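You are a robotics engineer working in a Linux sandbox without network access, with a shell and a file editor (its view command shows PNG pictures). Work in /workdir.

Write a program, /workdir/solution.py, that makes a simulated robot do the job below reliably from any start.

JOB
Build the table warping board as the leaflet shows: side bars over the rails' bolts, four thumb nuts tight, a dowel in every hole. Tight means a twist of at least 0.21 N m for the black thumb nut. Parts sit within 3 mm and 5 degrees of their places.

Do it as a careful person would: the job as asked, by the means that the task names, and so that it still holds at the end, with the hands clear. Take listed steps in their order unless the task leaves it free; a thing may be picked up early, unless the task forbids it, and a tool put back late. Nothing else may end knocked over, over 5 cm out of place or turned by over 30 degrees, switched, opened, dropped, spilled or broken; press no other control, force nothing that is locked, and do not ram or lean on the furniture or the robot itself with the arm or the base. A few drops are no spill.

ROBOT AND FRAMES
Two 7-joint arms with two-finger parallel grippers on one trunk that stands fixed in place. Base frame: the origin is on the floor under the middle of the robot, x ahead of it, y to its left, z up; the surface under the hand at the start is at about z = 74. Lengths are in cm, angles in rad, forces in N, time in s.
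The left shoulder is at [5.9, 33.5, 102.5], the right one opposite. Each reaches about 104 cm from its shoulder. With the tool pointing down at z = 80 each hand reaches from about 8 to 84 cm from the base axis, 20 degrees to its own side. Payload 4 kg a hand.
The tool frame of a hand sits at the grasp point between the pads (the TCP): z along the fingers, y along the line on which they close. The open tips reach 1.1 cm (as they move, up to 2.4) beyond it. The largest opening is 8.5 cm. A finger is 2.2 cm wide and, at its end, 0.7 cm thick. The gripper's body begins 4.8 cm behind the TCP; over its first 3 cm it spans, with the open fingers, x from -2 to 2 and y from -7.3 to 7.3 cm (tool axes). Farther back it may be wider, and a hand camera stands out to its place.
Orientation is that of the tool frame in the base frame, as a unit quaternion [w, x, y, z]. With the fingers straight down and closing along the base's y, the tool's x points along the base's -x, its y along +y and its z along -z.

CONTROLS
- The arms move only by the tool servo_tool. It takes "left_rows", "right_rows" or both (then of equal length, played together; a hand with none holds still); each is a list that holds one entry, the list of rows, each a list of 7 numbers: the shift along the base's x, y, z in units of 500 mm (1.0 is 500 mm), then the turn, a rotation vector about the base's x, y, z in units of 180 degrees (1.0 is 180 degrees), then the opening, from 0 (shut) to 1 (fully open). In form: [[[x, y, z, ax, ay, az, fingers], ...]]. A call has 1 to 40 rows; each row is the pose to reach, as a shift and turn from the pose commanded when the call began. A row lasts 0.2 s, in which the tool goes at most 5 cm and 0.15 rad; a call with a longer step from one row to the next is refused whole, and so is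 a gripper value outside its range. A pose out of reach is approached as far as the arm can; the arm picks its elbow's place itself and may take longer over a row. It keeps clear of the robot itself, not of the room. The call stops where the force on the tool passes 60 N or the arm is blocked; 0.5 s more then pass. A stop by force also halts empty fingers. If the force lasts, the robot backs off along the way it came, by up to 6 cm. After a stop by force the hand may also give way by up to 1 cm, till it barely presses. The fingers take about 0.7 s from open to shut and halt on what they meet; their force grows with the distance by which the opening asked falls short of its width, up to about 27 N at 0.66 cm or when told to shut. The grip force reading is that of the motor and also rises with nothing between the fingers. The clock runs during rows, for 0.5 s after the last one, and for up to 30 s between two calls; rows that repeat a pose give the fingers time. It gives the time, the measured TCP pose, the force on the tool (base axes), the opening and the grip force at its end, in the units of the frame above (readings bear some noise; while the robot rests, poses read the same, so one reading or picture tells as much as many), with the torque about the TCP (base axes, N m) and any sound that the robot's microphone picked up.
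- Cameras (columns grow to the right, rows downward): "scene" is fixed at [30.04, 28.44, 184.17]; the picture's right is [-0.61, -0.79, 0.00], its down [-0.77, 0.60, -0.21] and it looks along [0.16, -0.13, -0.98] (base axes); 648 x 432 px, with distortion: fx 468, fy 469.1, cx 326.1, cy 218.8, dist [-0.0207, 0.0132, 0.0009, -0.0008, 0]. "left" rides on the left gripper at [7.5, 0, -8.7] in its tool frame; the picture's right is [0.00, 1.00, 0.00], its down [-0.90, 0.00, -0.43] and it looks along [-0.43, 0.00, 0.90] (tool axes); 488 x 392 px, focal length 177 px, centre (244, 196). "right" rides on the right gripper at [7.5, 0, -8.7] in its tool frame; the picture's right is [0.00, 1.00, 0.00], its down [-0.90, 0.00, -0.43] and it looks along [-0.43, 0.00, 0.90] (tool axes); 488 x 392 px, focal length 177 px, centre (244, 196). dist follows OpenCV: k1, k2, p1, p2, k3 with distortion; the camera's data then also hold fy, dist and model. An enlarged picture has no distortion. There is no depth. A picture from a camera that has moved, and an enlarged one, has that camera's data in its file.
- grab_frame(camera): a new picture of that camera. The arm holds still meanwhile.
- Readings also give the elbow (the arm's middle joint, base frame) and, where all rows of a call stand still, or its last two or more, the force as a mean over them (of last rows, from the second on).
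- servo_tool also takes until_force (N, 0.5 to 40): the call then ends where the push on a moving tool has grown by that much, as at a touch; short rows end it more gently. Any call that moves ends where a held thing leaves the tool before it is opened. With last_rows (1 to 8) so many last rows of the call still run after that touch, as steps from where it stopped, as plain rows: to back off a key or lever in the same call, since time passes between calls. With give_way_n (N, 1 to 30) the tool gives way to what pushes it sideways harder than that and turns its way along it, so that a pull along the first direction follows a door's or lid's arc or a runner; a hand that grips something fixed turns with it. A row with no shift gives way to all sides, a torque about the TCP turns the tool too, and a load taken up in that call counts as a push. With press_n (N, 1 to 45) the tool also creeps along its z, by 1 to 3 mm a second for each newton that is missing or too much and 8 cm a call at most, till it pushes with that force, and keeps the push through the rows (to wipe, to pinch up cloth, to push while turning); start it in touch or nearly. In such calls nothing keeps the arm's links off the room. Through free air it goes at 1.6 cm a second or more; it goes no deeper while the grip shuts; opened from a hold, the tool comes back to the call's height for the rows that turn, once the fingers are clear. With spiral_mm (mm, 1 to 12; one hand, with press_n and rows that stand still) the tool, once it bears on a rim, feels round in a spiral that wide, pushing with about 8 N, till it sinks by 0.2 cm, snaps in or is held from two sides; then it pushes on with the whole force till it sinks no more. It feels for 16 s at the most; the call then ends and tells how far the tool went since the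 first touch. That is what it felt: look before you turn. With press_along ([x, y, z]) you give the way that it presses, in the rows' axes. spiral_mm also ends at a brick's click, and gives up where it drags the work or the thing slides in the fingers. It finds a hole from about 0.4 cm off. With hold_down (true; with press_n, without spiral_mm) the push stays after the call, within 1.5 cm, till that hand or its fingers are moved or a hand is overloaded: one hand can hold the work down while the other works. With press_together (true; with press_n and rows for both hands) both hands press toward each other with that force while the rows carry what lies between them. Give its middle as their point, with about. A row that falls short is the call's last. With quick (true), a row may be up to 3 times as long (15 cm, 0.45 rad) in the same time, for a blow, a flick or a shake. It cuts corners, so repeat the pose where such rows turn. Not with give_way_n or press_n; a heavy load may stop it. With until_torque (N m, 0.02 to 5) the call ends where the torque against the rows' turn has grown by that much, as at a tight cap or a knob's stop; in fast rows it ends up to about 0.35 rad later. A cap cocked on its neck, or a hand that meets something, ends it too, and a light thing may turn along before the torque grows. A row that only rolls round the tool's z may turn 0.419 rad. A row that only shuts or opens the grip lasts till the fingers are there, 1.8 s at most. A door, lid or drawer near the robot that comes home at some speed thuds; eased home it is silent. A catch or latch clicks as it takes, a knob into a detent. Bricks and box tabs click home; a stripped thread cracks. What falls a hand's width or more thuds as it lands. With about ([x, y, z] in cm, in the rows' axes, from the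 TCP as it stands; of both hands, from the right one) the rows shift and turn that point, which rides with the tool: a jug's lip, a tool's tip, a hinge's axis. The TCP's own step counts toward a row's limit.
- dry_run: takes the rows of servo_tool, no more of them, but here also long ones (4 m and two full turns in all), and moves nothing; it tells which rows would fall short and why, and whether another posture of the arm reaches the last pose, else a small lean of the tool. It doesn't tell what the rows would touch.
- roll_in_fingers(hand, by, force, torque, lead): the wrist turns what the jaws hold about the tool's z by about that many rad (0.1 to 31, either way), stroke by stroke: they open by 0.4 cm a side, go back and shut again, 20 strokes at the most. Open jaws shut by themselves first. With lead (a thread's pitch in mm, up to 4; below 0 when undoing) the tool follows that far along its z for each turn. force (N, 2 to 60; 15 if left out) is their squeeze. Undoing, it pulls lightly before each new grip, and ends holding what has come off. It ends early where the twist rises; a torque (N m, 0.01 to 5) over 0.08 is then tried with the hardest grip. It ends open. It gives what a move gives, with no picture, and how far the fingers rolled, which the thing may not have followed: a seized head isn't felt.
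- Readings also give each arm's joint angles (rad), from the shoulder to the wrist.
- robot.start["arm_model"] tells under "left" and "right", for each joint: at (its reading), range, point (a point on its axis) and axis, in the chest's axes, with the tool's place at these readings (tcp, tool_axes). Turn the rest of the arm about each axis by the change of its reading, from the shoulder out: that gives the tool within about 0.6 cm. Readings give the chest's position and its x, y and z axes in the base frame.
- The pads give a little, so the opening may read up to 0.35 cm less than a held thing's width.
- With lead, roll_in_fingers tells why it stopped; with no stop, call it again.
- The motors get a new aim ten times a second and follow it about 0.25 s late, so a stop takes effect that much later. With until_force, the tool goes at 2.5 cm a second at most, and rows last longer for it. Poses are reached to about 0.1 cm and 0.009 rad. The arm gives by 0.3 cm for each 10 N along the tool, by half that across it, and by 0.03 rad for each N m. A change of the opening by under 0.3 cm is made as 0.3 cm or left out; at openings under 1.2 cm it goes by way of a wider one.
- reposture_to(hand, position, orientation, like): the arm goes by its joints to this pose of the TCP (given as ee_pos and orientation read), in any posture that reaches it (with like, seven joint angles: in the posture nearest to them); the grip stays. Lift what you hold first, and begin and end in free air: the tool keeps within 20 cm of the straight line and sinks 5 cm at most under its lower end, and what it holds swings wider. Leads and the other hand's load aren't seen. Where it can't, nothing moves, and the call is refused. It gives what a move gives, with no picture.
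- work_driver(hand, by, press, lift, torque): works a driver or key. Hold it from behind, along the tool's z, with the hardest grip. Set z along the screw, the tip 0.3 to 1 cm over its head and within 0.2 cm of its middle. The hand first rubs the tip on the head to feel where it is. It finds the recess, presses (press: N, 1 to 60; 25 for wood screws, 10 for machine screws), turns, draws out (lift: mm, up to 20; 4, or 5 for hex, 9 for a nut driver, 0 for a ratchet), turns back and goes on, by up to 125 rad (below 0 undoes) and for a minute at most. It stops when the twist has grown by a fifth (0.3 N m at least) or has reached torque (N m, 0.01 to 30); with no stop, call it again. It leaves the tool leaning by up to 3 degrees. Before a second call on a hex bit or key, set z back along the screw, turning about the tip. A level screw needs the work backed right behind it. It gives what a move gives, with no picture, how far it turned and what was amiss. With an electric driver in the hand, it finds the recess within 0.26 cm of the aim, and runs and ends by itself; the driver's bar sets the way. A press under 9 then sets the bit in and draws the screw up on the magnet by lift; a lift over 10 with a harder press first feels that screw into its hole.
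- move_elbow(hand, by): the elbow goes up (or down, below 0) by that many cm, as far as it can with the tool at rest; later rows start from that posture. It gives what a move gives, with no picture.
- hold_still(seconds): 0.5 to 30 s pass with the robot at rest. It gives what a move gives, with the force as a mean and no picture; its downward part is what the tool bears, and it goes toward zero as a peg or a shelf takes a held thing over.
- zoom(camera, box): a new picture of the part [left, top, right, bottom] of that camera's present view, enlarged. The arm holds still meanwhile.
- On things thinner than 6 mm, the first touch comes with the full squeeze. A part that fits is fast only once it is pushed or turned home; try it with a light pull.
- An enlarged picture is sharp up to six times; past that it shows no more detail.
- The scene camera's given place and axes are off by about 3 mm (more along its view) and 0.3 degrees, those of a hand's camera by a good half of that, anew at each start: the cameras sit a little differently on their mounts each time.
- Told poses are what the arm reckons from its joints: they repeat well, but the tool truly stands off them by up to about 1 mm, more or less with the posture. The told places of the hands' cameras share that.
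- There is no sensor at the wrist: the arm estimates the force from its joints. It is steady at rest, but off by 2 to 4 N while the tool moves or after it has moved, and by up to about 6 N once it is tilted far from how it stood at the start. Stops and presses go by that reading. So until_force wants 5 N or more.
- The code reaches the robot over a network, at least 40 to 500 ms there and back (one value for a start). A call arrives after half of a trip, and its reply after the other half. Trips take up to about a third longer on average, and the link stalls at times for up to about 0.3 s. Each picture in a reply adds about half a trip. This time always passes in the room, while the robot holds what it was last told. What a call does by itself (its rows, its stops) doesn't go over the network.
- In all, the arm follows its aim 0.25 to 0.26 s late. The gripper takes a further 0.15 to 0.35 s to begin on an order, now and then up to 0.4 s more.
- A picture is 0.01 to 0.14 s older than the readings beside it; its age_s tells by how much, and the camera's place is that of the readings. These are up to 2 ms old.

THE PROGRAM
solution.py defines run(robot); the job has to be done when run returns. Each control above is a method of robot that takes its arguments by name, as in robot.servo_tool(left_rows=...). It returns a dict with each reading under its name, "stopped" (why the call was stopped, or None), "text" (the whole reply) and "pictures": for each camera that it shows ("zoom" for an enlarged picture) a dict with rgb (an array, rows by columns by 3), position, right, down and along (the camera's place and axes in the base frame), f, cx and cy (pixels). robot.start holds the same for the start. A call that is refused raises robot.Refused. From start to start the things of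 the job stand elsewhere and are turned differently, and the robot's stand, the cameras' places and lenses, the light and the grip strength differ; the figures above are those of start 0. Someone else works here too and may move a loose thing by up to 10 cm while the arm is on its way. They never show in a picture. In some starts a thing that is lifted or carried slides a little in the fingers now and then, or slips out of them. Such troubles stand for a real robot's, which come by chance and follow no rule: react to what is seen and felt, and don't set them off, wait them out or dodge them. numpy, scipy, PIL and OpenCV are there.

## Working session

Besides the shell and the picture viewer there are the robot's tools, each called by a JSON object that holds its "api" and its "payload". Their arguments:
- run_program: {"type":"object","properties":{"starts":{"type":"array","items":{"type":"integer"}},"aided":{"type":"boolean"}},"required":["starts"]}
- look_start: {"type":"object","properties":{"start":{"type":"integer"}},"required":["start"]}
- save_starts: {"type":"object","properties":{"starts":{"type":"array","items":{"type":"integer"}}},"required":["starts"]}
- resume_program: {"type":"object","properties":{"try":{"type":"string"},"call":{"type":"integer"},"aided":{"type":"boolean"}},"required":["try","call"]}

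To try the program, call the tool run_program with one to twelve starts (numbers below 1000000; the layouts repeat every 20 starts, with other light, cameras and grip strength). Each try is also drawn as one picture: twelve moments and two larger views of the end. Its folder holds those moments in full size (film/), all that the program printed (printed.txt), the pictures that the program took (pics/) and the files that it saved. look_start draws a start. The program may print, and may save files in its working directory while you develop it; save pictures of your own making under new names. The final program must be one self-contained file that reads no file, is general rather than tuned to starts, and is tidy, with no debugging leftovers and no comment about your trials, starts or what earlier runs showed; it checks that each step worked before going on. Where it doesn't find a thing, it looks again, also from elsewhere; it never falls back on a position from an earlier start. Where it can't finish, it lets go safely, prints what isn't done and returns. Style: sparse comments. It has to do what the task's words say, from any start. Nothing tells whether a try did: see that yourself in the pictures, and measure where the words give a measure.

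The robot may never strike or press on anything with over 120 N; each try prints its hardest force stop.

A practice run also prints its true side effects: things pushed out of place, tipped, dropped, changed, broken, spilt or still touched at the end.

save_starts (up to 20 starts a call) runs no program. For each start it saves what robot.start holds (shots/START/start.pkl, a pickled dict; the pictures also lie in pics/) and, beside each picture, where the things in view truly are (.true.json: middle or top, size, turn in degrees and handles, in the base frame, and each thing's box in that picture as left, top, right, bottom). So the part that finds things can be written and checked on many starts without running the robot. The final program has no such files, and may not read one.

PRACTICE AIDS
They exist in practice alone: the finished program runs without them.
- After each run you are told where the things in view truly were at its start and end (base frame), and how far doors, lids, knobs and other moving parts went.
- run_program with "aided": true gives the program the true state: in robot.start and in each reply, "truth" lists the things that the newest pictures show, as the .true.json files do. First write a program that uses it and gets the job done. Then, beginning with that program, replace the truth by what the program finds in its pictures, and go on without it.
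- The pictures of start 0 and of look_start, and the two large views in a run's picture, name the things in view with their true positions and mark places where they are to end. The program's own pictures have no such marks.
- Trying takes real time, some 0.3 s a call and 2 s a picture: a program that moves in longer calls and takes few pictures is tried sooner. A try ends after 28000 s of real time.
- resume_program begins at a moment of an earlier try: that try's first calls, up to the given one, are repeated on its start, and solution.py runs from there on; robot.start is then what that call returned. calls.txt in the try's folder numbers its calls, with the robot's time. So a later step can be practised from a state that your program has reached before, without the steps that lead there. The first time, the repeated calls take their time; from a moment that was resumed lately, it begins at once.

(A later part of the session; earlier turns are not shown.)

```bash
cd /workdir && cat src/a_image.py src/b_beams.py
```

```text
def blurred(image, sigma):
    return cv2.GaussianBlur(image, (0, 0), sigma)


def brightness(rgb):
    return np.log(rgb.mean(-1) + 6)


def redness(rgb):
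    return np.log((rgb[..., 0] + 4) / (rgb[..., 1] + 4))


def greenness(rgb):
    """High on the table, near zero on grey things, whatever the colour cast."""
    return np.log((rgb[..., 1] + 4) ** 2 / ((rgb[..., 0] + 4) * (rgb[..., 2] + 4)))


def wood_light(rgb):
    """Highest on the upper faces of the rails and bars."""
    return rgb[..., 0] - 0.6 * rgb[..., 1]


def paleness(rgb):
    """Higher on the dowels than on their rack, also in glaring light."""
    return np.log(0.3 * rgb[..., 1] + 0.7 * rgb[..., 2] + 6)


def tint(rgb):
    """Colour as brightness and two hues, scaled so that 1 is a clear difference."""
    return np.stack([brightness(rgb) / 0.25, redness(rgb) / 0.14, greenness(rgb) / 0.22], -1)


def ring_mean(image, inner, outer):
    size = int(np.ceil(outer))
    distance = np.hypot(*np.mgrid[-size:size + 1, -size:size + 1])
    kernel = ((distance >= inner) & (distance <= outer)).astype(np.float32)
    return cv2.filter2D(image.astype(np.float32), -1, kernel / kernel.sum())


def shifted_round(image, radius, count):
    """For each cell, the values on a circle around it."""
    return np.stack([np.roll(image, np.round(radius * way[:2]).astype(int), (0, 1)) for way in circle(count)])


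def peaks(image, threshold, spacing):
    cells = np.argwhere((image == ndimage.maximum_filter(image, spacing)) & (image > threshold))
    return tuple(cells[np.argsort(-image[tuple(cells.T)])].T)


def summit(values, offsets):
    """Where each row of values peaks, and whether that is a true peak."""
    best = 1 + values[:, 1:-1].argmax(1)
    before, top, after = (values[np.arange(len(best)), best + k] for k in (-1, 0, 1))
    shift = np.clip(0.5 * (before - after) / np.minimum(before - 2 * top + after, -1e-6), -0.5, 0.5)
    return offsets[best] + shift * (offsets[1] - offsets[0]), top >= np.maximum(before, after)


def slopes(profiles, offsets, blur):
    sigma = max(blur / (offsets[1] - offsets[0]), 1)
    return ndimage.gaussian_filter1d(np.nan_to_num(profiles), sigma, 1, order=1, mode="nearest")


def steepest(profiles, offsets, blur):
    """Where each profile rises most steeply, and whether that can be trusted."""
    found, good = summit(slopes(profiles, offsets, blur), offsets)
    return found, good & np.isfinite(profiles).all(1)


def soften(errors):
    """Keeps stray edge points from pulling a fit."""
    return np.sign(errors) * np.sqrt(np.log1p(errors ** 2))


def fit_circle(view, image, centre, radius, search):
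    """The level circle near the centre where the image rises going outward, and the share of it that shows."""
    pixel = np.linalg.norm(view.origin - centre) / view.f
    around = circle(40)
    spots = plane_grid(centre, search, 0.06).reshape(-1, 1, 3)
    inner, outer = (view.sample(spots + (radius + gap) * around, image) for gap in (-0.1, 0.1))
    rise = np.nan_to_num(outer - inner)
    centre = spots[np.argmax(np.clip(rise, None, np.percentile(rise, 97)).mean(1)), 0]
    for reach in (0.16, 0.1):
        offsets = np.linspace(-1, 1, 31) * (reach + pixel)
        profiles = view.sample(centre + around[:, None] * (radius + offsets)[:, None], image)
        found, good = steepest(profiles, offsets, 1.2 * pixel)
        good &= profiles[:, -6:].mean(1) - profiles[:, :6].mean(1) > 0.08
        ways = np.c_[around[:, :2], np.ones(40)][good]
        fit = least_squares(lambda v: np.r_[soften((ways @ v - found[good]) / 0.03), v / [1, 1, 0.02]], np.zeros(3))
        centre = centre + [*fit.x[:2], 0]
    return centre, np.sum(np.abs(ways @ fit.x - found[good]) < 0.03 + 0.5 * pixel) / 40


THICK, LAP, BOLT_TOP, HOLE_RADIUS = 2.4, 1.2, 3.4, 0.62


class Shape:
    """Edges of a wooden part as points with outward normals; the origin is the middle of its underside."""

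    def __init__(self, name, length, holes):
        self.name, self.length = name, length
        self.holes = np.array([[x, y, THICK] for x, y in holes])
        self.points, self.normals, self.drops = np.zeros((0, 3)), np.zeros((0, 3)), np.zeros(0)
        self.groups = np.zeros(0, int)
        for k, hole in enumerate(self.holes):
            self.add_circle(hole, HOLE_RADIUS, k)

    @property
    def corners(self):
        return np.array([[x * self.length / 2, y, THICK] for x in (-1, 1) for y in (-2, 2)])

    @property
    def uppermost(self):
        """The edge points that stay in view once the frame is put together."""
        return (self.points[:, 2] == THICK) & (self.groups != -3)

    def spine(self, pitch=1.0):
        return np.array([[x, 0, THICK] for x in np.arange(2 - self.length / 2, self.length / 2 - 1.9, pitch)])

    def add(self, points, normals, drop, group):
        self.points = np.vstack([self.points, points])
        self.normals = np.vstack([self.normals, np.broadcast_to(normals, points.shape)])
        self.drops = np.r_[self.drops, np.full(len(points), drop)]
        self.groups = np.r_[self.groups, np.full(len(points), group)]

    def add_circle(self, centre, radius, group):
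        around = circle(int(40 * radius))
        self.add(centre + radius * around, -around, 0.0, group)

    def add_line(self, start, end, normal, pitch=0.6, group=-1):
        count = int(np.linalg.norm(np.subtract(end, start)) / pitch) + 1
        self.add(np.linspace(start, end, count), normal, start[2], group)


def rail_shape(name, holes):
    shape = Shape(name, 36.0, [(x, 0) for x in holes])
    for side in (-1, 1):
        shape.add_line([-13.5, 2 * side, THICK], [13.5, 2 * side, THICK], [0, side, 0])
        shape.add_line([18 * side, -1.6, LAP], [18 * side, 1.6, LAP], [side, 0, 0], 0.25, -2)
        for end in (-1, 1):
            shape.add_line([15 * end, 2 * side, LAP], [17.7 * end, 2 * side, LAP], [0, side, 0], 0.4)
    return shape


def bar_shape():
    shape = Shape("side bar", 28.0, [(x, 0) for x in (-6.6, -2.2, 2.2, 6.6)])
    for side in (-1, 1):
        shape.add_line([-13.6, 2 * side, THICK], [13.6, 2 * side, THICK], [0, side, 0])
        shape.add_line([14 * side, -1.6, THICK], [14 * side, 1.6, THICK], [side, 0, 0], 0.25, -2)
        shape.add_circle(np.array([12 * side, 0, THICK]), 0.37, -3)
    return shape


HEAD, FOOT, BAR = rail_shape("head rail", (-10, -5, 0)), rail_shape("foot rail", (8,)), bar_shape()


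def find_holes(view, z):
    """Dark round spots in wood."""
    step = 0.15
    grid = view.patch(z, step)
    rgb = np.nan_to_num(view.sample(grid))
    light = wood_light(rgb)
    around = ring_mean(light, 0.9 / step, 1.4 / step)
    response = 1 - (ring_mean(light, 0, 0.45 / step) + 2) / (around + 2)
    wood = ring_mean(redness(blurred(rgb, 1.0)) > 0.22, 0.9 / step, 1.4 / step)
    return grid[peaks(response * (wood > 0.9), 0.2, 13)][:40]


def edge_contrast(view, shape, poses, gap):
    """For each pose and edge point, how clearly wood ends there (up to 1); NaN out of view."""
    light = wood_light(view.rgb)
    light = np.dstack([light, redness(blurred(view.rgb, 1.0))])
    sides = [view.sample(np.stack([pose(shape.points + s * gap * shape.normals) for pose in poses]), light)
             for s in (-1, 1)]
    step = (sides[0][..., 0] - sides[1][..., 0]) / (np.abs(sides[0][..., 0]) + 5)
    return np.clip(step / 0.3, -0.3, 1) * (sides[0][..., 1] > 0.2)


def match(view, shape, poses, gap):
    """Agreement of the outline, the ends and the holes with the picture, for each pose."""
    contrast = np.nan_to_num(edge_contrast(view, shape, poses, gap), nan=0.3)
    parts = [shape.groups == -1, shape.groups == -2, shape.groups >= 0]
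    return sum(weight * contrast[:, part].mean(1) for weight, part in zip((0.45, 0.15, 0.4), parts))


def shows(view, shape, pose):
    """Whether the part of a beam that should be in the picture is there."""
    contrast = edge_contrast(view, shape, [pose], 0.25)[0][view.in_front(pose(shape.points))]
    log("shows", np.nanmean(contrast).round(2))
    return np.nanmean(contrast) > 0.5


def best_of(view, shape, poses, gap):
    scores = np.concatenate([match(view, shape, poses[k:k + 4000], gap) for k in range(0, len(poses), 4000)])
    return poses[int(np.argmax(scores))]


def best_near(view, shape, pose, reach=0.6, step=0.15):
    """The best match on a grid of small shifts and turns."""
    shifts = np.arange(-reach, reach + 1e-6, step)
    poses = [pose * Pose.flat([x, y, 0], a / 14) for x, y, a in itertools.product(shifts, repeat=3)]
    return best_of(view, shape, poses, 1.2 * step)


def edge_pixels(view, shape, pose, reach, use=None):
    """Finds the edges within reach of where the pose puts them: indices and pixels."""
    eye = pose.inverse()(view.origin) - shape.points
    face = shape.drops * np.sum(eye * shape.normals, 1) / eye[:, 2]
    offsets = np.linspace(-1, 1, 41) * (reach + 0.06)
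    lines = pose(shape.points[:, None] + offsets[:, None] * shape.normals[:, None])
    rgb = view.sample(lines)
    light = wood_light(rgb)
    pixel = np.linalg.norm(eye, axis=1).mean() / view.f
    found, good = steepest(-light, offsets, pixel)
    good &= redness(rgb[:, :5].mean(1)) > 0.2
    good &= (light[:, :8].mean(1) - light[:, -8:].mean(1) > 0.1 * light[:, :8].mean(1))
    good &= (face < -0.02) | (face > reach + 0.1) | (shape.drops == 0)
    if use is not None:
        good &= use
    index = np.flatnonzero(good)
    return index, view.project(pose(shape.points[index] + found[index, None] * shape.normals[index]))


def edge_errors(view, shape, pose, index, pixels):
    eye, rays = pose.inverse()(view.origin), view.rays(pixels) @ pose.axes
    points = shape.points[index]
    hits = eye + rays * ((points[:, 2] - eye[2]) / rays[:, 2])[:, None]
    return np.sum((hits - points) * shape.normals[index], 1)


LEVEL = np.array([1.0, 1.0, 0.1, 0.0003, 0.0003, 0.1])


def fit_edges(views, shape, pose, freedom=LEVEL, use=None, reaches=(0.25, 0.12, 0.08)):
    """Refines a pose; freedom gives the expected size of each of its errors. Also returns the edge points that fit."""
    start, change = pose, np.zeros(6)
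    inliers = np.zeros(len(shape.points), bool)
    for reach in reaches:
        seen = []
        for view in views:
            pixel = np.linalg.norm(view.origin - pose.pos) / view.f
            seen.append((view, max(0.4 * pixel, 0.015), *edge_pixels(view, shape, pose, max(reach, 1.5 * pixel), use)))

        def errors(values):
            trial = start.nudged(values)
            return [edge_errors(v, shape, trial, index, pixels) / noise for v, noise, index, pixels in seen]

        def costs(values):
            return np.r_[soften(np.concatenate(errors(values)) / max(reach / 0.1, 1)), values / freedom]

        change = least_squares(costs, change, x_scale=[1, 1, 1, 0.1, 0.1, 0.1], max_nfev=25).x
        pose = start.nudged(change)
        inliers[:] = False
        for (_, _, index, _), error in zip(seen, errors(change)):
            inliers[index[np.abs(error) < 2.5]] = True
    return pose, inliers


def find_beams(view, shape, base_z):
    """Poses of the parts of this shape in a picture with their scores, best first."""
    anchors = shape.holes[:max(1, len(shape.holes) // 2 + 1)] * [1, 1, 0]
    guesses = [Pose.flat(at_height(hole, base_z), yaw) * Pose.flat(-anchor, 0)
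               for hole in find_holes(view, base_z + THICK) for anchor in anchors
               for yaw in np.arange(0, 2 * PI, 0.035)]
    if not guesses:
        return []
    scores = np.concatenate([match(view, shape, guesses[k:k + 4000], 0.35) for k in range(0, len(guesses), 4000)])
    found = []
    for k in np.argsort(-scores)[:300]:
        if scores[k] > 0.4 and len(found) < 5 and all(np.linalg.norm(guesses[k].pos - p.pos) > 2 for p in found):
            found.append(guesses[k])
    results = []
    for pose in found:
        pose = best_near(view, shape, pose, 0.3)
        pose, _ = fit_edges([view], shape, pose, LEVEL * [1, 1, 5, 1, 1, 1], reaches=(0.3, 0.2))
        results.append((match(view, shape, [pose], 0.25)[0], pose))
    return sorted(results, key=lambda result: -result[0])


def borne_out(shape, inliers):
    holes = np.mean([inliers[shape.groups == k].mean() > 0.5 for k in range(len(shape.holes))])
    return inliers[(shape.groups == -1) & shape.uppermost].mean() > 0.55 and holes > 0.6


def fit_beam(view, shape, guess):
    """The exact pose of a beam near a guess, or None if the picture doesn't bear it out."""
    guess = best_near(view, shape, Pose.flat(guess.pos, guess.yaw))
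    pose, inliers = fit_edges([view], shape, guess, np.array([1, 1, 0.5, 0.001, 0.05, 0.1]))
    return pose if borne_out(shape, inliers) else None


def fit_held_beam(view, shape, pose):
    """The pose of a beam in the fingers, where it may have slid or swung."""
    pivot = Pose.flat([0, 0, THICK - 0.8], 0)
    for steps in ([0], np.arange(-5, 6)):
        trials = [(pose * pivot).nudged([0.2 * x, 0, -0.15 * z, 0, 0.025 * swing, 0]) * pivot.inverse()
                  for x, z, swing in itertools.product(steps, repeat=3)]
        found, inliers = fit_edges([view], shape, best_of(view, shape, trials, 0.15),
                                   np.array([0.3, 0.1, 0.3, 0.004, 0.04, 0.01]), reaches=(0.2, 0.1, 0.06))
        local = (found(shape.points) - view.tcp) @ view.tool
        shown = (local[:, 0] > 1.3) & (local[:, 0] < 9.8)
        log("held", inliers[shown].mean(), (pose.inverse() * found).pos, found.tilt)
        if inliers[shown].mean() > 0.8:
            return found
    if inliers[shown].mean() < 0.5:
        raise Trouble(f"the {shape.name} cannot be made out in the fingers")
    return found
```

```bash
cd /workdir && cat src/c_calib.py src/d_nuts.py src/e_dowels.py src/f_plan.py
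```

```text
def calibrate(arm, bar, height):
    """Finds how the camera sits on the hand by looking at a side bar from several sides."""
    middle = bar([0, 0, THICK])
    easy = arm.easy_yaw(middle)
    views, marks = [], []
    for distance, turn, pitch, roll in ((24, 0, 0, 0), (16, 0, -0.35, 0), (16, 0, 0.35, 0), (14, 1.5, 0, 0),
                                        (17, 0.7, 0, 0.3), (17, -0.7, 0, -0.3), (14, -1.5, 0, 0)):
        target = facing(middle, distance, (easy + turn, pitch, roll))
        if arm.reach_margin(target[:3], target[3:]) < 0 or not arm.travel(target, height):
            continue
        view = arm.look(bar(BAR.holes), 4.0)
        pose, inliers = fit_edges([view], BAR, best_near(view, BAR, bar), np.array([1, 1, 0.5, 0.02, 0.02, 0.1]))
        marks += [(view, hole, view.project(pose(hole)))
                  for k, hole in enumerate(BAR.holes) if inliers[BAR.groups == k].mean() > 0.6]
        views.append(view)
    if len({id(view) for view, _, _ in marks}) < max(4, len(views) - 1):
        raise Trouble("the camera could not be checked against a side bar")

    def errors(values):
        pose = bar.nudged(np.r_[values[6:9], 0, 0, values[9]])
        for view in views:
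            view.set_mount(values[:6])
        misses = [view.on_plane(pixel, pose(hole)[2]) - pose(hole) for view, hole, pixel in marks]
        return np.r_[np.array(misses)[:, :2].ravel() / 0.05, values[:3] / 0.18, values[3:6] / 0.004]

    fit = least_squares(errors, np.zeros(10), loss="soft_l1")
    log("calib", len(marks), fit.x, fit.fun[:-6].std() * 0.05)
    if np.percentile(np.abs(fit.fun), 90) > 3:
        raise Trouble("the side bar moved while the camera was checked")
    arm.mount, arm.calibrated = fit.x[:6], True


NUT_RADIUS, NUT_HEIGHT, NUT_BORE = 1.365, 1.5, 0.34


def table_colour(view):
    """Greenness and redness of the table in this picture."""
    green, red = (feature(blurred(view.rgb, 1.5)[::3, ::3]) for feature in (greenness, redness))
    table = (green > 0.22) & (red < 0.03)
    return (np.median(green[table]), np.median(red[table])) if table.mean() > 0.02 else (0.4, -0.18)


def spot_nuts(view, z):
    """Grey discs that differ from their ground on all sides, likeliest first."""
    step = 0.2
    grid = view.patch(z, step)
    rgb = view.sample(grid, blurred(view.rgb, max(view.f / 400, 0.5)))
    seen = np.isfinite(rgb[..., 0]) & view.in_front(grid)
    colours = tint(np.nan_to_num(rgb)).astype(np.float32)
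    disc = ring_mean(colours, 0.5 / step, 1.1 / step)
    uneven = np.sqrt(np.maximum(ring_mean(colours ** 2, 0.5 / step, 1.1 / step) - disc ** 2, 0).sum(-1))
    outside = shifted_round(blurred(colours, 0.8), 2.0 / step, 16) - disc
    change = np.hypot(outside[..., 1], outside[..., 2]) + np.clip(outside[..., 0], -1, 1) / 2
    change = np.minimum(change, 2.5) * shifted_round(seen, 2.0 / step, 16)
    grey = (np.abs(disc[..., 2]) < 0.9) & (np.abs(disc[..., 1] - 0.2) < 1.6) & (disc[..., 0] < np.log(170) / 0.25)
    score = (np.sort(change, 0)[2:9].mean(0) - 0.7 * uneven) * grey * (ring_mean(seen, 0, 1.3 / step) > 0.99)
    cells = peaks(blurred(score, 1.0), 0.5, 13)
    return grid[cells], score[cells]


def nut_edges(view, pose, reach):
    """The rim and the bore of a nut's top face near a pose: their radii and pixels."""
    around = circle(48)
    pixel = np.linalg.norm(view.origin - pose.pos) / view.f
    colours = tint(blurred(view.rgb, 1.2))
    face = np.median(np.nan_to_num(view.sample(pose(around[:, None] * [[0.6], [0.75], [0.9]]), colours)), (0, 1))
    foreign = np.tanh(np.sum((colours - face) ** 2, -1))
    radii = np.r_[np.full(48, NUT_RADIUS), np.full(24, NUT_BORE)]
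    outward = np.where(radii > 1, 1, -1)
    around = np.vstack([around, around[::2]])
    offsets = np.linspace(-1, 1, 41) * (reach + 2 * pixel)
    spans = np.clip(radii[:, None] + outward[:, None] * offsets, 0, None)
    profiles = view.sample(pose(around[:, None] * spans[..., None]), foreign)
    found, good = steepest(profiles, offsets, 1.5 * pixel)
    good &= profiles[:, -12:].mean(1) - profiles[:, :8].mean(1) > 0.2
    return radii[good], view.project(pose(around * (radii + outward * found)[:, None]))[good]


def fit_nut(views, pose, freedom, reaches=(0.4, 0.2, 0.1)):
    """Refines the pose of a nut's top face; also gives the least shares of its rim and bore that a view shows."""
    start, change = pose, np.zeros(6)
    for reach in reaches:
        seen = [(view, *nut_edges(view, pose, reach)) for view in views]

        def errors(values):
            trial, misses = start.nudged(values), []
            for view, radii, pixels in seen:
                eye, rays = trial.inverse()(view.origin), view.rays(pixels) @ trial.axes
                misses.append(np.linalg.norm(eye[:2] - rays[:, :2] * eye[2] / rays[:, 2:], axis=1) - radii)
            return misses

        change = least_squares(lambda v: np.r_[soften(np.concatenate(errors(v)) / (0.3 * reach)), v / freedom],
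                               change, max_nfev=25).x
        pose = start.nudged(change)
    fitting = [radii[np.abs(error) < 0.08] for (_, radii, _), error in zip(seen, errors(change))]
    return pose, min(np.sum(radii > 1) for radii in fitting) / 48, min(np.sum(radii < 1) for radii in fitting) / 24


DOWEL_LENGTH, DOWEL_RADIUS, HOLE_DEPTH, RACK_FOOT = 11.0, 0.6, 1.8, 0.8
DOWEL_SKIN = np.vstack([radius * circle(36) + height * UP
                        for radius, height in ((0.46, 0), (0.6, 0.3), (0.6, 10.7), (0.46, 11))])


def spot_dowels(views, centre, half):
    """Tops of standing dowels at the height of the centre: pale spots on which the views agree."""
    step = 0.12
    grid = plane_grid(centre, half, step)
    scores = []
    for view in views:
        rgb = view.sample(grid)
        seen = ring_mean(np.isfinite(rgb[..., 0]) & view.in_front(grid), 0, 1.1 / step) > 0.99
        rgb = np.nan_to_num(rgb)
        light, disc = blurred(paleness(rgb), 1.0), ring_mean(rgb, 0, 0.4 / step)
        birch = (redness(disc) > -0.1) & (redness(disc) < 0.33) & (disc[..., 0] > 1.02 * disc[..., 2])
        rise = paleness(disc) - np.sort(shifted_round(light, 0.95 / step, 16), 0)[8:11].mean(0)
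        scores.append(np.where(seen, rise * birch, np.inf))
    score = np.where(np.isfinite(scores).sum(0) >= 2, np.min(scores, 0), 0)
    cells = peaks(blurred(score, 1.5), 0.07, 29)
    return grid[cells], score[cells]


def dowel_outline(view, pose):
    """Points on the outline of a dowel, in its own frame, and their outward directions in the picture."""
    pixels = view.project(pose(DOWEL_SKIN))
    hull = cv2.convexHull(pixels.astype(np.float32), returnPoints=False).ravel()
    points, normals = [], []
    for a, b in zip(hull, np.roll(hull, -1)):
        count = int(np.linalg.norm(DOWEL_SKIN[b] - DOWEL_SKIN[a]) / 0.4) + 1
        points += [DOWEL_SKIN[a] + (k + 0.5) / count * (DOWEL_SKIN[b] - DOWEL_SKIN[a]) for k in range(count)]
        side = pixels[b] - pixels[a]
        normals += [np.array([side[1], -side[0]]) / (np.linalg.norm(side) + 1e-9)] * count
    return np.array(points), np.array(normals)


def colour_steps(colours, pixels, normals, offsets):
    """How sharply the colour changes along the normals."""
    lines = (pixels[:, None] + offsets[:, None] * normals[:, None] - 0.5).astype(np.float32)
    profiles = cv2.remap(colours, lines[..., 0], lines[..., 1], cv2.INTER_LINEAR, borderMode=cv2.BORDER_REPLICATE)
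    return np.linalg.norm(slopes(profiles, offsets, 1.3), axis=-1) / (offsets[1] - offsets[0])


def outline_match(view, colours, pose, reach):
    """How clearly the picture has edges along a dowel's sides, lower end and upper end (each up to 1)."""
    points, normals = dowel_outline(view, pose)
    steps = colour_steps(colours, view.project(pose(points)), normals, np.arange(-reach - 3.0, reach + 3.5))
    edges = np.minimum(steps[:, 3:-3].max(1) / 0.3, 1)
    lower, upper = points[:, 2] < 0.31, points[:, 2] > 10.69
    return np.array([edges[part].mean() if part.any() else 0.0 for part in (~lower & ~upper, lower, upper)])


def fit_dowel(views, pose, freedom, reaches=(0.25, 0.12, 0.07)):
    """Refines a dowel's pose (origin at its lower end); freedom holds for its upper end."""
    upper = Pose.flat((DOWEL_LENGTH - 1.5) * UP, 0)
    start, change = pose * upper, np.zeros(6)
    colours = [tint(blurred(view.rgb, 0.8)) for view in views]
    for reach in reaches:
        seen = []
        for view, image in zip(views, colours):
            points, normals = dowel_outline(view, pose)
            pixels = view.project(pose(points))
            scale = view.f / np.linalg.norm(view.origin - pose(DOWEL_LENGTH / 2 * UP))
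            offsets = np.linspace(-1, 1, 41) * (reach * scale + 1.5)
            steps = colour_steps(image, pixels, normals, offsets)
            found, good = summit(steps, offsets)
            good &= steps.max(1) > 0.08
            seen.append((view, points[good], normals[good], (pixels + found[:, None] * normals)[good], scale))

        def errors(values):
            trial = start.nudged(values) * upper.inverse()
            return np.concatenate([np.sum((view.project(trial(points)) - pixels) * normals, 1) / scale
                                   for view, points, normals, pixels, scale in seen])

        change = least_squares(lambda v: np.r_[soften(errors(v) / (0.3 * reach)), v / freedom], change,
                               x_scale=[1, 1, 1, 0.1, 0.1, 0.1], max_nfev=25).x
        pose = start.nudged(change) * upper.inverse()
    return pose


# Places in the frame of the head rail; the bolts are listed in the order in which they get their nuts.
FOOT_PLACE = Pose.flat([0, -24, 0], 0)
BAR_PLACES = {"right": Pose.flat([16, -12, 0], PI / 2), "left": Pose.flat([-16, -12, 0], PI / 2)}
BOLTS = (("head", "right"), ("foot", "right"), ("head", "left"), ("foot", "left"))
SHAPES = {"head": HEAD, "right": BAR, "left": BAR, "foot": FOOT}
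TABLE, BOARD = 74.0, 0.6


def bolt_place(rail, bar):
    return np.array([16.0 if bar == "right" else -16.0, 0.0 if rail == "head" else -24.0, THICK])


class Ground:
    """Where the table has been seen bare."""
    STEP = 0.25

    def __init__(self, z):
        self.grid = plane_grid([50, 10, z], (45, 75), self.STEP)
        self.bare = np.zeros(self.grid.shape[:2], bool)

    def add(self, view):
        green, red = table_colour(view)
        rgb = view.sample(self.grid, blurred(view.rgb, 0.8))
        near = np.linalg.norm(self.grid - view.origin, axis=-1) < 70
        table = near & (greenness(rgb) > 0.55 * green) & (redness(rgb) < min(red + 0.17, 0.06))
        self.bare |= ndimage.binary_opening(table, iterations=2)

    def room(self, lifted, blocked):
        """Distance from each cell to what is not bare (below zero inside), once the lifted beams are away."""
        bare = self.bare.copy()
        for shape, pose in lifted:
            local = np.abs(pose.inverse()(self.grid))
            bare |= (local[..., 0] < shape.length / 2 + 1.0) & (local[..., 1] < 3.6)
        specks, count = ndimage.label(~bare)
        bare |= np.isin(specks, np.flatnonzero(np.bincount(specks.ravel(), minlength=count) < 30))
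        for point in blocked:
            bare &= apart(self.grid, point) > NUT_RADIUS
        return self.STEP * (ndimage.distance_transform_edt(bare) - ndimage.distance_transform_edt(~bare))

    def at(self, image, points):
        cells = np.round((points[..., :2] - self.grid[0, 0, :2]) / self.STEP).astype(int)
        return image[np.clip(cells[..., 0], 0, image.shape[0] - 1), np.clip(cells[..., 1], 0, image.shape[1] - 1)]


def choose_site(ground, room, head, dowels, arms):
    """The pose of the head rail that leaves most room around the board and has all bolts within reach."""
    lines = (([-16, 0], [16, 0], 4.0), ([-16, -24], [16, -24], 3.0), ([16, -24], [16, 0], 2.8),
             ([-16, -24], [-16, 0], 2.7), ([-17.5, -25.5], [17.5, -25.5], 1.2), ([17.5, -25.5], [17.5, 1.5], 1.2),
             ([-17.5, -25.5], [-17.5, 1.5], 1.2), ([16, -14], [16, -10], 4.2))
    spots = np.vstack([np.linspace([*a, 0], [*b, 0], 17) for a, b, _ in lines])
    needs = np.repeat([need for _, _, need in lines], 17)
    bolts = np.array([bolt_place(*bolt) for bolt in BOLTS])
    handles = np.array([[0, 0, 0], FOOT_PLACE.pos] + [place.pos for place in BAR_PLACES.values()])

    def spare(places, yaw):
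        def world(points):
            return places[:, None] + points @ about_z(yaw).T

        margins = [(ground.at(room, world(spots)) - needs).min(1),
                   np.max([arm.reach_margin(world(bolts) + 2.7 * UP) for arm in arms], 0).min(1),
                   arms[0].reach_margin(world(handles) + 3 * UP).min(1)]
        if len(dowels):
            margins.append(apart(world(np.vstack([bolts, handles]))[:, :, None], dowels).min((1, 2)) - 7.8)
        return np.min(margins, 0)

    if spare(head.pos[None], head.yaw)[0] > 0.6 and abs(wrap(head.yaw + PI / 2)) < 0.4 and head.tilt < 0.015:
        return Pose.flat(head.pos, head.yaw), 0.6
    places = plane_grid([55, 15, ground.grid[0, 0, 2]], (15, 22), 0.5).reshape(-1, 3)
    options = []
    for yaw in np.linspace(-0.3, 0.3, 21) - PI / 2:
        margin = spare(places, yaw)
        worth = np.minimum(margin, 1.5) - 0.02 * apart(places, head.pos) - abs(yaw + PI / 2)
        options.append((worth.max(), Pose.flat(places[worth.argmax()], yaw), margin[worth.argmax()]))
    return max(options, key=lambda option: option[0])[1:]


def hand_skin(opening):
    """Points on the fingers, knuckles, body and camera, from the middle of the fingertips."""
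    jaw = opening / 2
    boxes = [(-1.1, 1.1, jaw, jaw + 0.7, 0, 0), (-1.1, 1.1, jaw, jaw + 1.35, 0.65, 2.8),
             (-1.4, 1.4, jaw, jaw + 3.2, 3.9, 4.7), (-2, 2, 0, jaw + 4, 5.5, 6.4), (-2, 2, 0, 7.0, 7.2, 11),
             (-5.5, -3, 0, 1.7, 10.3, 14), (6.3, 9.9, 0, 1.6, 10.4, 13), (-3.8, 3.8, 0, 3.8, 11.9, 18)]
    points = []
    for x0, x1, y0, y1, low, high in boxes:
        spans = [np.linspace(a, b, int((b - a) / step) + 2) for a, b, step in ((x0, x1, 1), (y0, y1, 1), (low, high, 2))]
        points += [(x, side * y, -h) for x, y, h in itertools.product(*spans) for side in (-1, 1)
                   if x in (x0, x1) or y in (y0, y1) or h == low]
    return np.unique(points, axis=0)


def clearance(skin, tips, angles, obstacles):
    """Level gap between the hand and upright cylinders (x, y, radius, top) as it comes straight down."""
    points = tips + skin @ tool_axes(angles).T
    obstacles = obstacles[apart(obstacles, tips) < 20]
    points = points[points[:, 2] < obstacles[:, 3].max(initial=0) + 0.4]
    gaps = apart(points[:, None], obstacles) - obstacles[:, 2]
    return np.where(points[:, None, 2] < obstacles[:, 3] + 0.4, gaps, np.inf).min(initial=5.0)


def cylinders(tops, radius):
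    tops = np.reshape(tops, (-1, 3))
    return np.c_[tops[:, :2], np.full(len(tops), radius), tops[:, 2]]
```

```bash
cd /workdir && cat src/g_bench.py src/h_frame.py src/k_run.py src/z_debug.py
```

```text
CLEAR_HEIGHT = 90.5
LOOKOUTS = np.array([(44, 45), (44, 15), (44, -20), (58, 45), (58, 15), (58, -20), (32, 15), (34, -16), (34, 50),
                     (44, 68), (44, -42)], float)
RACK_TOP = TABLE + RACK_FOOT + DOWEL_LENGTH


def attempt(step, recover, tries):
    """Runs a step until it goes through without trouble."""
    for left in range(tries - 1, -1, -1):
        try:
            return step()
        except Trouble as trouble:
            log("TROUBLE", trouble)
            if not left:
                raise
            recover()


class Bench:
    """The two arms and what is known of the things on the table."""

    def __init__(self, robot):
        self.robot = robot
        self.arms = self.left, self.right = Arm(robot, "left"), Arm(robot, "right")
        self.left.partner, self.right.partner = self.right, self.left
        self.beams = {}
        self.rack = np.zeros((0, 3))
        self.standing = np.zeros((0, 3))
        self.nuts = np.zeros((0, 3))

    def nearest_arm(self, point):
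        return max(self.arms, key=lambda arm: min(arm.reach_margin(point), 6) + 2 * arm.calibrated
                   - 0.01 * apart(arm.pos, point))

    def lookout(self, place):
        arm = self.left if place[1] > 0 else self.right
        arm.go(arm.pose(at_height(place, 108), PI), 100, opening=FULL_OPENING)
        return arm

    def lookouts(self, near):
        """Takes a hand to one lookout after the other, the nearest first."""
        for place in LOOKOUTS[np.argsort(apart(LOOKOUTS, near))]:
            yield self.lookout(place)

    def let_go(self):
        """Sets down whatever the hands hold and takes them up."""
        for arm in self.arms:
            if arm.width > arm.opening + 0.5:
                arm.lower(TABLE + 2.7, speed=2.5)
                arm.grip(arm.width + 1.2)
            if arm.pos[2] < CLEAR_HEIGHT:
                arm.move(at_height(arm.aim, CLEAR_HEIGHT), speed=10)

    def pick_out(self, name, views):
        """The best match for a beam in the pictures that is not one of the other beams."""
        shape = SHAPES[name]
        taken = [pose(SHAPES[other].spine()) for other, pose in self.beams.items() if other != name]
        found = [result for view in views for result in find_beams(view, shape, TABLE + BOARD / 2)]
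        for score, pose in sorted(found, key=lambda result: -result[0]):
            spine = pose(shape.spine())[:, None]
            if score > 0.7 and all(np.median(apart(spine, other).min(1)) > 2 for other in taken):
                return pose
        return None

    def measure(self, arm, name, pose):
        """A beam's exact pose from close above, or None if it is not there."""
        shape = SHAPES[name]
        arm.go(arm.viewpoint(pose(THICK * UP), 16, arm.yaw_near(pose.pos, pose.yaw + PI / 2, PI)), CLEAR_HEIGHT)
        view = arm.look(pose(shape.corners), 2.0)
        return fit_beam(view, shape, pose)

    def locate(self, name):
        """Looks for a beam where it was last seen, then all around."""
        last = self.beams.get(name)
        pose = last and self.measure(self.left, name, last)
        lookouts = self.lookouts(last.pos if last else LOOKOUTS[0])
        while pose is None:
            arm = next(lookouts, None)
            if arm is None:
                raise Trouble(f"the {SHAPES[name].name} is nowhere to be seen")
            guess = self.pick_out(name, [arm.look()])
            pose = guess and self.measure(self.left, name, guess)
        log("located", name, pose.pos.round(3).tolist(), np.degrees(pose.yaw).round(2), round(pose.tilt, 3))
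        self.beams[name] = pose
        return pose

    def measure_frame(self, arm, bars=tuple(BAR_PLACES)):
        """Measures the rails and these bars against each other in one picture; tells whether all were there."""
        head = self.beams["head"]
        yaw = arm.yaw_near(head.pos, head.yaw + PI / 2, PI)
        arm.go(arm.viewpoint(head([0, -12, THICK]), 27, yaw, 3.5), CLEAR_HEIGHT, opening=FULL_OPENING)
        view = arm.look(np.vstack([head(HEAD.corners), (head * FOOT_PLACE)(FOOT.corners)]), 1.5)
        names, poses, found = ("head", "foot", *bars), {}, True
        for name in names:
            shape, pose = SHAPES[name], self.beams[name]
            poses[name], inliers = fit_edges([view], shape, best_near(view, shape, Pose.flat(pose.pos, pose.yaw)),
                                             LEVEL, shape.uppermost if bars else None)
            found &= borne_out(shape, inliers) and abs(poses[name].pos[2] - TABLE) < 0.45
        if found:
            level = np.mean([poses[name].pos[2] for name in bars or names])
            for name, pose in poses.items():
                self.beams[name] = fit_edges([view], SHAPES[name], Pose.flat(at_height(pose.pos, level), pose.yaw),
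                                             LEVEL * [1, 1, 0.01, 1, 1, 1], SHAPES[name].uppermost, (0.15, 0.1))[0]
        head = self.beams["head"]
        log("frame", found, head.pos.round(2).tolist(), np.degrees(head.yaw).round(2), *[(name, (head.inverse() * self.beams[name]).pos[:2].round(2).tolist(), float(np.degrees(wrap(self.beams[name].yaw - head.yaw, PI / 2)).round(2))) for name in names[1:]])
        return found

    def follow_frame(self):
        """Finds the joined frame anew."""
        arm = self.nearest_arm(self.beams["head"]([0, -12, 30]))
        if not self.measure_frame(arm):
            raise Trouble("the frame is not where it was")

    def refit(self, view, name):
        """The pose of a beam of the frame from a close picture of a part of it."""
        shape, pose = SHAPES[name], self.beams[name]
        use = shape.uppermost & view.in_front(pose(shape.points))
        found, inliers = fit_edges([view], shape, pose, np.array([0.3, 0.3, 0.03, 0.0003, 0.0003, 0.005]), use)
        log("refit", found.pos - pose.pos, inliers.sum())
        return found

    def foot_errors(self):
        """How far the foot rail's bolts are off their places, along and across the head rail."""
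        bolts = [[16, 0, 0], [-16, 0, 0]]
        return np.abs((self.beams["head"].inverse() * self.beams["foot"])(bolts) - FOOT_PLACE(bolts)).max(0)[:2]

    def survey(self):
        """Gets a first idea of where everything is; gives the pictures."""
        views = [View(arm.lens, arm.pos, arm.mount) for arm in self.arms]
        views += [self.lookout(place).look() for place in LOOKOUTS[2::-1]]
        for name in SHAPES:
            pose = self.pick_out(name, views[3:])
            if pose is not None:
                self.beams[name] = pose
        return views

    def find_rack(self):
        """Finds the dowels in the rack from two sides, first from afar if need be."""
        places = self.lookouts(LOOKOUTS[2])
        centre = self.rack.mean(0) if len(self.rack) else None
        while True:
            if centre is not None:
                arm, views = self.nearest_arm(at_height(centre, 100)), []
                for turn in (-0.9, 0.9):
                    arm.go(arm.viewpoint(centre, 17, arm.easy_yaw(centre) + turn), 98, opening=FULL_OPENING)
                    views.append(arm.look(centre, 13))
                self.rack = self.in_rack(spot_dowels(views, centre, 16)[0])
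                log("rack", len(self.rack), self.rack[:, :2].round(1).tolist())
                if len(self.rack):
                    return
            arm = next(places, None)
            if arm is None:
                raise Trouble("no dowel is to be seen")
            middle, views = at_height(arm.pos + [4, 0, 0], RACK_TOP), []
            for shift in (0, 9):
                arm.move(arm.aim[:3] + [0, shift, 0])
                views.append(arm.look(middle, 17))
            tops = self.in_rack(spot_dowels(views, middle, 22)[0])
            centre = np.median(tops, 0) if len(tops) else None

    def in_rack(self, tops):
        tops = tops[apart(tops[:, None], self.standing).min(1, initial=9) > 1.5]
        return tops[apart(tops, np.median(tops, 0)) < 15] if len(tops) else tops

    def spot_nuts(self, arm):
        """Notes what looks like a nut in enlarged pictures from where the hand is."""
        for ahead, aside in itertools.product((11, -5), (-9, 9)):
            view = arm.look(at_height(arm.pos + [ahead, aside, 0], TABLE), 12)
            for point, score in zip(*spot_nuts(view, TABLE + 1.8)):
                if score > 0.8 and apart(self.nuts, point).min(initial=9) > 2:
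                    log("nut?", point, score)
                    self.nuts = np.vstack([self.nuts, point])

    def obstacles(self, skip=None):
        """Everything known as upright cylinders."""
        beams = [cylinders(pose(SHAPES[name].spine()), 2.1) for name, pose in self.beams.items() if name != skip]
        return np.vstack(beams + [cylinders(self.rack, DOWEL_RADIUS + 0.1), cylinders(self.standing, DOWEL_RADIUS)])


class FrameWork:
    """Lays out the rails and drops the side bars over their bolts."""

    def __init__(self, bench):
        self.bench, self.arm, self.beams = bench, bench.left, bench.beams
        self.site, self.homes, self.trim = None, {}, np.zeros(3)

    def build(self):
        bench = self.bench
        ground = Ground(TABLE)
        for view in bench.survey():
            ground.add(view)
        attempt(bench.find_rack, bench.let_go, 2)
        bench.spot_nuts(bench.lookout(bench.rack.mean(0) - [8, 0, 0]))
        attempt(lambda: calibrate(self.arm, bench.locate("right"), CLEAR_HEIGHT), bench.let_go, 3)
        head = bench.locate("head")
        self.site, margin = choose_site(ground, ground.room([(HEAD, head)], []), head, bench.rack, bench.arms)
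        log("site", self.site.pos, np.degrees(self.site.yaw), margin)
        for _ in range(16):
            if attempt(self.advance, bench.let_go, 4):
                return
        raise Trouble("the frame does not come together")

    def advance(self):
        """Does the next thing that the frame lacks; tells whether it is complete."""
        bench, bars = self.bench, tuple(self.homes)
        laid = "foot" in self.beams and bench.foot_errors().max() < 1
        if not (laid and bench.measure_frame(self.arm, bars)):
            for name in ("head", "foot", *bars):
                bench.locate(name)
        head = self.beams["head"]
        if not bars and (apart(head(HEAD.corners), self.site(HEAD.corners)).max() > 0.7 or head.tilt > 0.012):
            return self.shift("head", self.site)
        for name in bars:
            ends = self.beams[name]([[-12, 0, 0], [12, 0, 0]])
            if apart(ends[:, None], self.bolts(name)).min(0).max() > 0.3 or ends[:, 2].max() > TABLE + 0.6:
                return self.shift(name, self.homes.pop(name))
        along, across = bench.foot_errors()
        if along > 0.15 or across > (0.08, 0.14, 0.25)[len(bars)]:
            if max(along, across) < 0.4 and not bars:
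                self.trim -= 0.6 * ((head.inverse() * self.beams["foot"]).pos - FOOT_PLACE.pos) * [1, 1, 0]
            return self.shift("foot", head * FOOT_PLACE * Pose.flat(self.trim, 0))
        for name in BAR_PLACES:
            if name not in bars:
                self.homes[name] = bench.locate(name)
                first, second = self.bolts(name)
                return self.shift(name, Pose.flat((first + second) / 2, np.arctan2(*(first - second)[1::-1])), True)
        return True

    def bolts(self, bar):
        return np.array([self.beams[rail](BAR_PLACES[bar].pos * [1, 0, 0]) for rail in ("head", "foot")])

    def shift(self, name, goal, over_bolts=False):
        """Takes a beam to its goal."""
        arm, shape, pose = self.arm, SHAPES[name], self.beams[name]
        goals = [goal, goal * Pose.flat([0, 0, 0], PI)] if shape is BAR else [goal]
        yaws = arm.yaw_near(pose.pos, pose.yaw, PI) + np.array([-PI, 0, PI])

        def strain(option):
            turn = wrap(option[1].yaw - pose.yaw) + option[2]
            ends = option[0] - arm.easy_yaw(pose.pos), option[0] + turn - arm.easy_yaw(goal.pos)
            return np.abs(ends).max() + 0.2 * abs(turn)

        yaw, goal, extra = min(itertools.product(yaws, goals, (0, -2 * PI, 2 * PI)), key=strain)
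        turn = wrap(goal.yaw - pose.yaw) + extra
        held = self.pick(name, yaw)
        if name == "foot" and self.homes:
            arm.go(arm.pose_for(goal, held), speed=2)
        else:
            self.carry(shape, goal, held, turn)
            held = arm.hand.inverse() * fit_held_beam(arm.look(arm.pos - UP, 9), shape, arm.hand * held)
            self.set_down(shape, goal, held, over_bolts)
        self.beams[name] = goal
        arm.grip(5.0)
        arm.move(arm.aim[:3] + 5 * UP, speed=10)

    def pick(self, name, yaw):
        """Grips a beam by its middle; gives its pose in the hand."""
        arm, shape, pose = self.arm, SHAPES[name], self.beams[name]
        obstacles = self.bench.obstacles(skip=name)
        tips = pose(0.85 * UP)
        opening = 5.6 if clearance(hand_skin(5.6), tips, (yaw, 0, 0), obstacles) > 0.3 else 4.7
        grasp = arm.pose(tips + tip_depth(4) * UP, yaw)
        arm.go(grasp + [0, 0, 3, 0, 0, 0], CLEAR_HEIGHT, opening=opening)
        if not shows(arm.look(tips, 9), shape, pose):
            raise Trouble(f"the {shape.name} has moved")
        if arm.lower(grasp[2], speed=2.5, force=8) > 0.4:
            raise Trouble(f"something is in the way at the {shape.name}")
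        arm.grip(0)
        arm.check_hold(4.0, shape.name)
        held = arm.hand.inverse() * pose
        return Pose(held.pos * [1, 0, 1], np.round(held.axes))

    def carry(self, shape, goal, held, turn):
        """Carries the beam low over the table, and turns it where the frame leaves room, to above its goal."""
        arm = self.arm
        start = arm.aim.copy()
        start[2] = TABLE + 6 + held.pos[2]
        hand = goal * held.inverse()
        end = np.r_[hand.pos[:2], start[2], tool_angles(hand.axes, start[3] + turn)]
        legs = [start]
        if abs(turn) > 0.7 or abs(end[1] - start[1]) > 15:
            lane = self.site([0, -16, 0])
            turn_y = lane[1] if abs(turn) > 0.7 else end[1]
            legs += [np.r_[lane[0], start[1:]], np.r_[lane[0], turn_y, start[2:]], np.r_[lane[0], turn_y, end[2:]]]
        arrived = arm.follow(legs[:1], speed=8) and arm.follow(legs[1:] + [end], speed=12)
        arm.check_hold(4.0, shape.name)
        if not arrived:
            raise Trouble(f"the {shape.name} met something on its way")

    def set_down(self, shape, goal, held, over_bolts):
        arm = self.arm
        target = arm.pose_for(goal, held)
        hover = 0.4 + (BOLT_TOP - LAP) * over_bolts
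        arm.settle(target + [0, 0, hover, 0, 0, 0], held(shape.spine()[[0, -1]]), 0.05, speed=6)
        gap = arm.lower(target[2] - 0.3, speed=1.2) - 0.3
        log("down", gap)
        for _ in range(2):
            if over_bolts and arm.pos[2] > target[2] + 0.4:
                arm.move(press_n=10, spiral_mm=3, rest=2)
                log("spiral", arm.pos[2] - target[2])


def run(robot):
    bench = Bench(robot)
    steps = (("the frame", FrameWork(bench).build), ("the thumb nuts", NutWork(bench).fit_all),
             ("the dowels", DowelWork(bench).fill_all))
    for index, (_, step) in enumerate(steps):
        try:
            step()
        except (Trouble, robot.Refused) as trouble:
            print(f"Not done: {', '.join(name for name, _ in steps[index:])} ({trouble}).")
            break
    bench.let_go()
    for arm in bench.arms:
        arm.park()


# ---- debug only
import pickle as _pk, time as _tm
np.set_printoptions(suppress=True, precision=2, linewidth=200)
_n = [0]
_log = open('log.txt', 'w', buffering=1)
_print = print
def log(*a): _print(*a, file=_log)
def print(*a): log('>>', *a); _print(*a)
_calls = [0]
def dump(view, name=''):
    d = dict(view.__dict__); d['rgb'] = d['rgb'].astype(np.uint8)
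    _pk.dump(d, open(f'v{_n[0]:03d}{name}.pkl', 'wb')); _n[0] += 1
_read = Arm.read
def _rd(self, reply):
    _read(self, reply)
    extra = [l for l in reply['text'].split('\n') if not l.startswith(('left_', 'right_', 'chest', 'clock', 'left joints', 'right joints'))]
    log(f"  [{reply['clock']:.0f}] {self.side[0]}", self.pos, np.degrees(self.angles).round(1), 'F', self.force, 'M', reply[self.side+'_moment'], 'w', self.width, 'j7', self.joints[6], reply['stopped'] or '', *extra)
Arm.read = _rd
_look = Arm.look
def _lk(self, *a, **k):
    v = _look(self, *a, **k); log('  view', _n[0]); dump(v); return v
Arm.look = _lk
def save_state(bench, **more):
    d = dict(beams={k: (p.pos, p.axes) for k, p in bench.beams.items()}, rack=bench.rack, standing=bench.standing, nuts=bench.nuts, mounts=[a.mount for a in bench.arms], cal=[a.calibrated for a in bench.arms], **more)
    _pk.dump(d, open(f'state{_calls[0]:04d}.pkl', 'wb')); log('STATE', _calls[0])
def load_state(bench, d):
    bench.beams.update({k: Pose(*p) for k, p in d['beams'].items()})
    bench.rack, bench.standing, bench.nuts = (np.array(d[k], float).reshape(-1, 3) for k in ('rack', 'standing', 'nuts'))
    for a, m, c in zip(bench.arms, d['mounts'], d['cal']): a.mount, a.calibrated = np.array(m), c
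class _Count:
    def __init__(self, robot): self._r = robot
    def __getattr__(self, k):
        v = getattr(self._r, k)
        if k in ('start', 'Refused'): return v
        def f(**a):
            _calls[0] += 1
            return v(**a)
        return f
_init = Bench.__init__
def _bi(self, robot): _init(self, _Count(robot))
Bench.__init__ = _bi
def _wrap(cls, name, **extra):
    f = getattr(cls, name)
    def g(self, *a):
        save_state(self.bench, step=name, args=a, **{k: getattr(self, k) for k in extra})
        return f(self, *a)
    setattr(cls, name, g)
_wrap(NutWork, 'fit_all'); _wrap(NutWork, 'fit', brought=1); _wrap(DowelWork, 'fill', filled=1)
```

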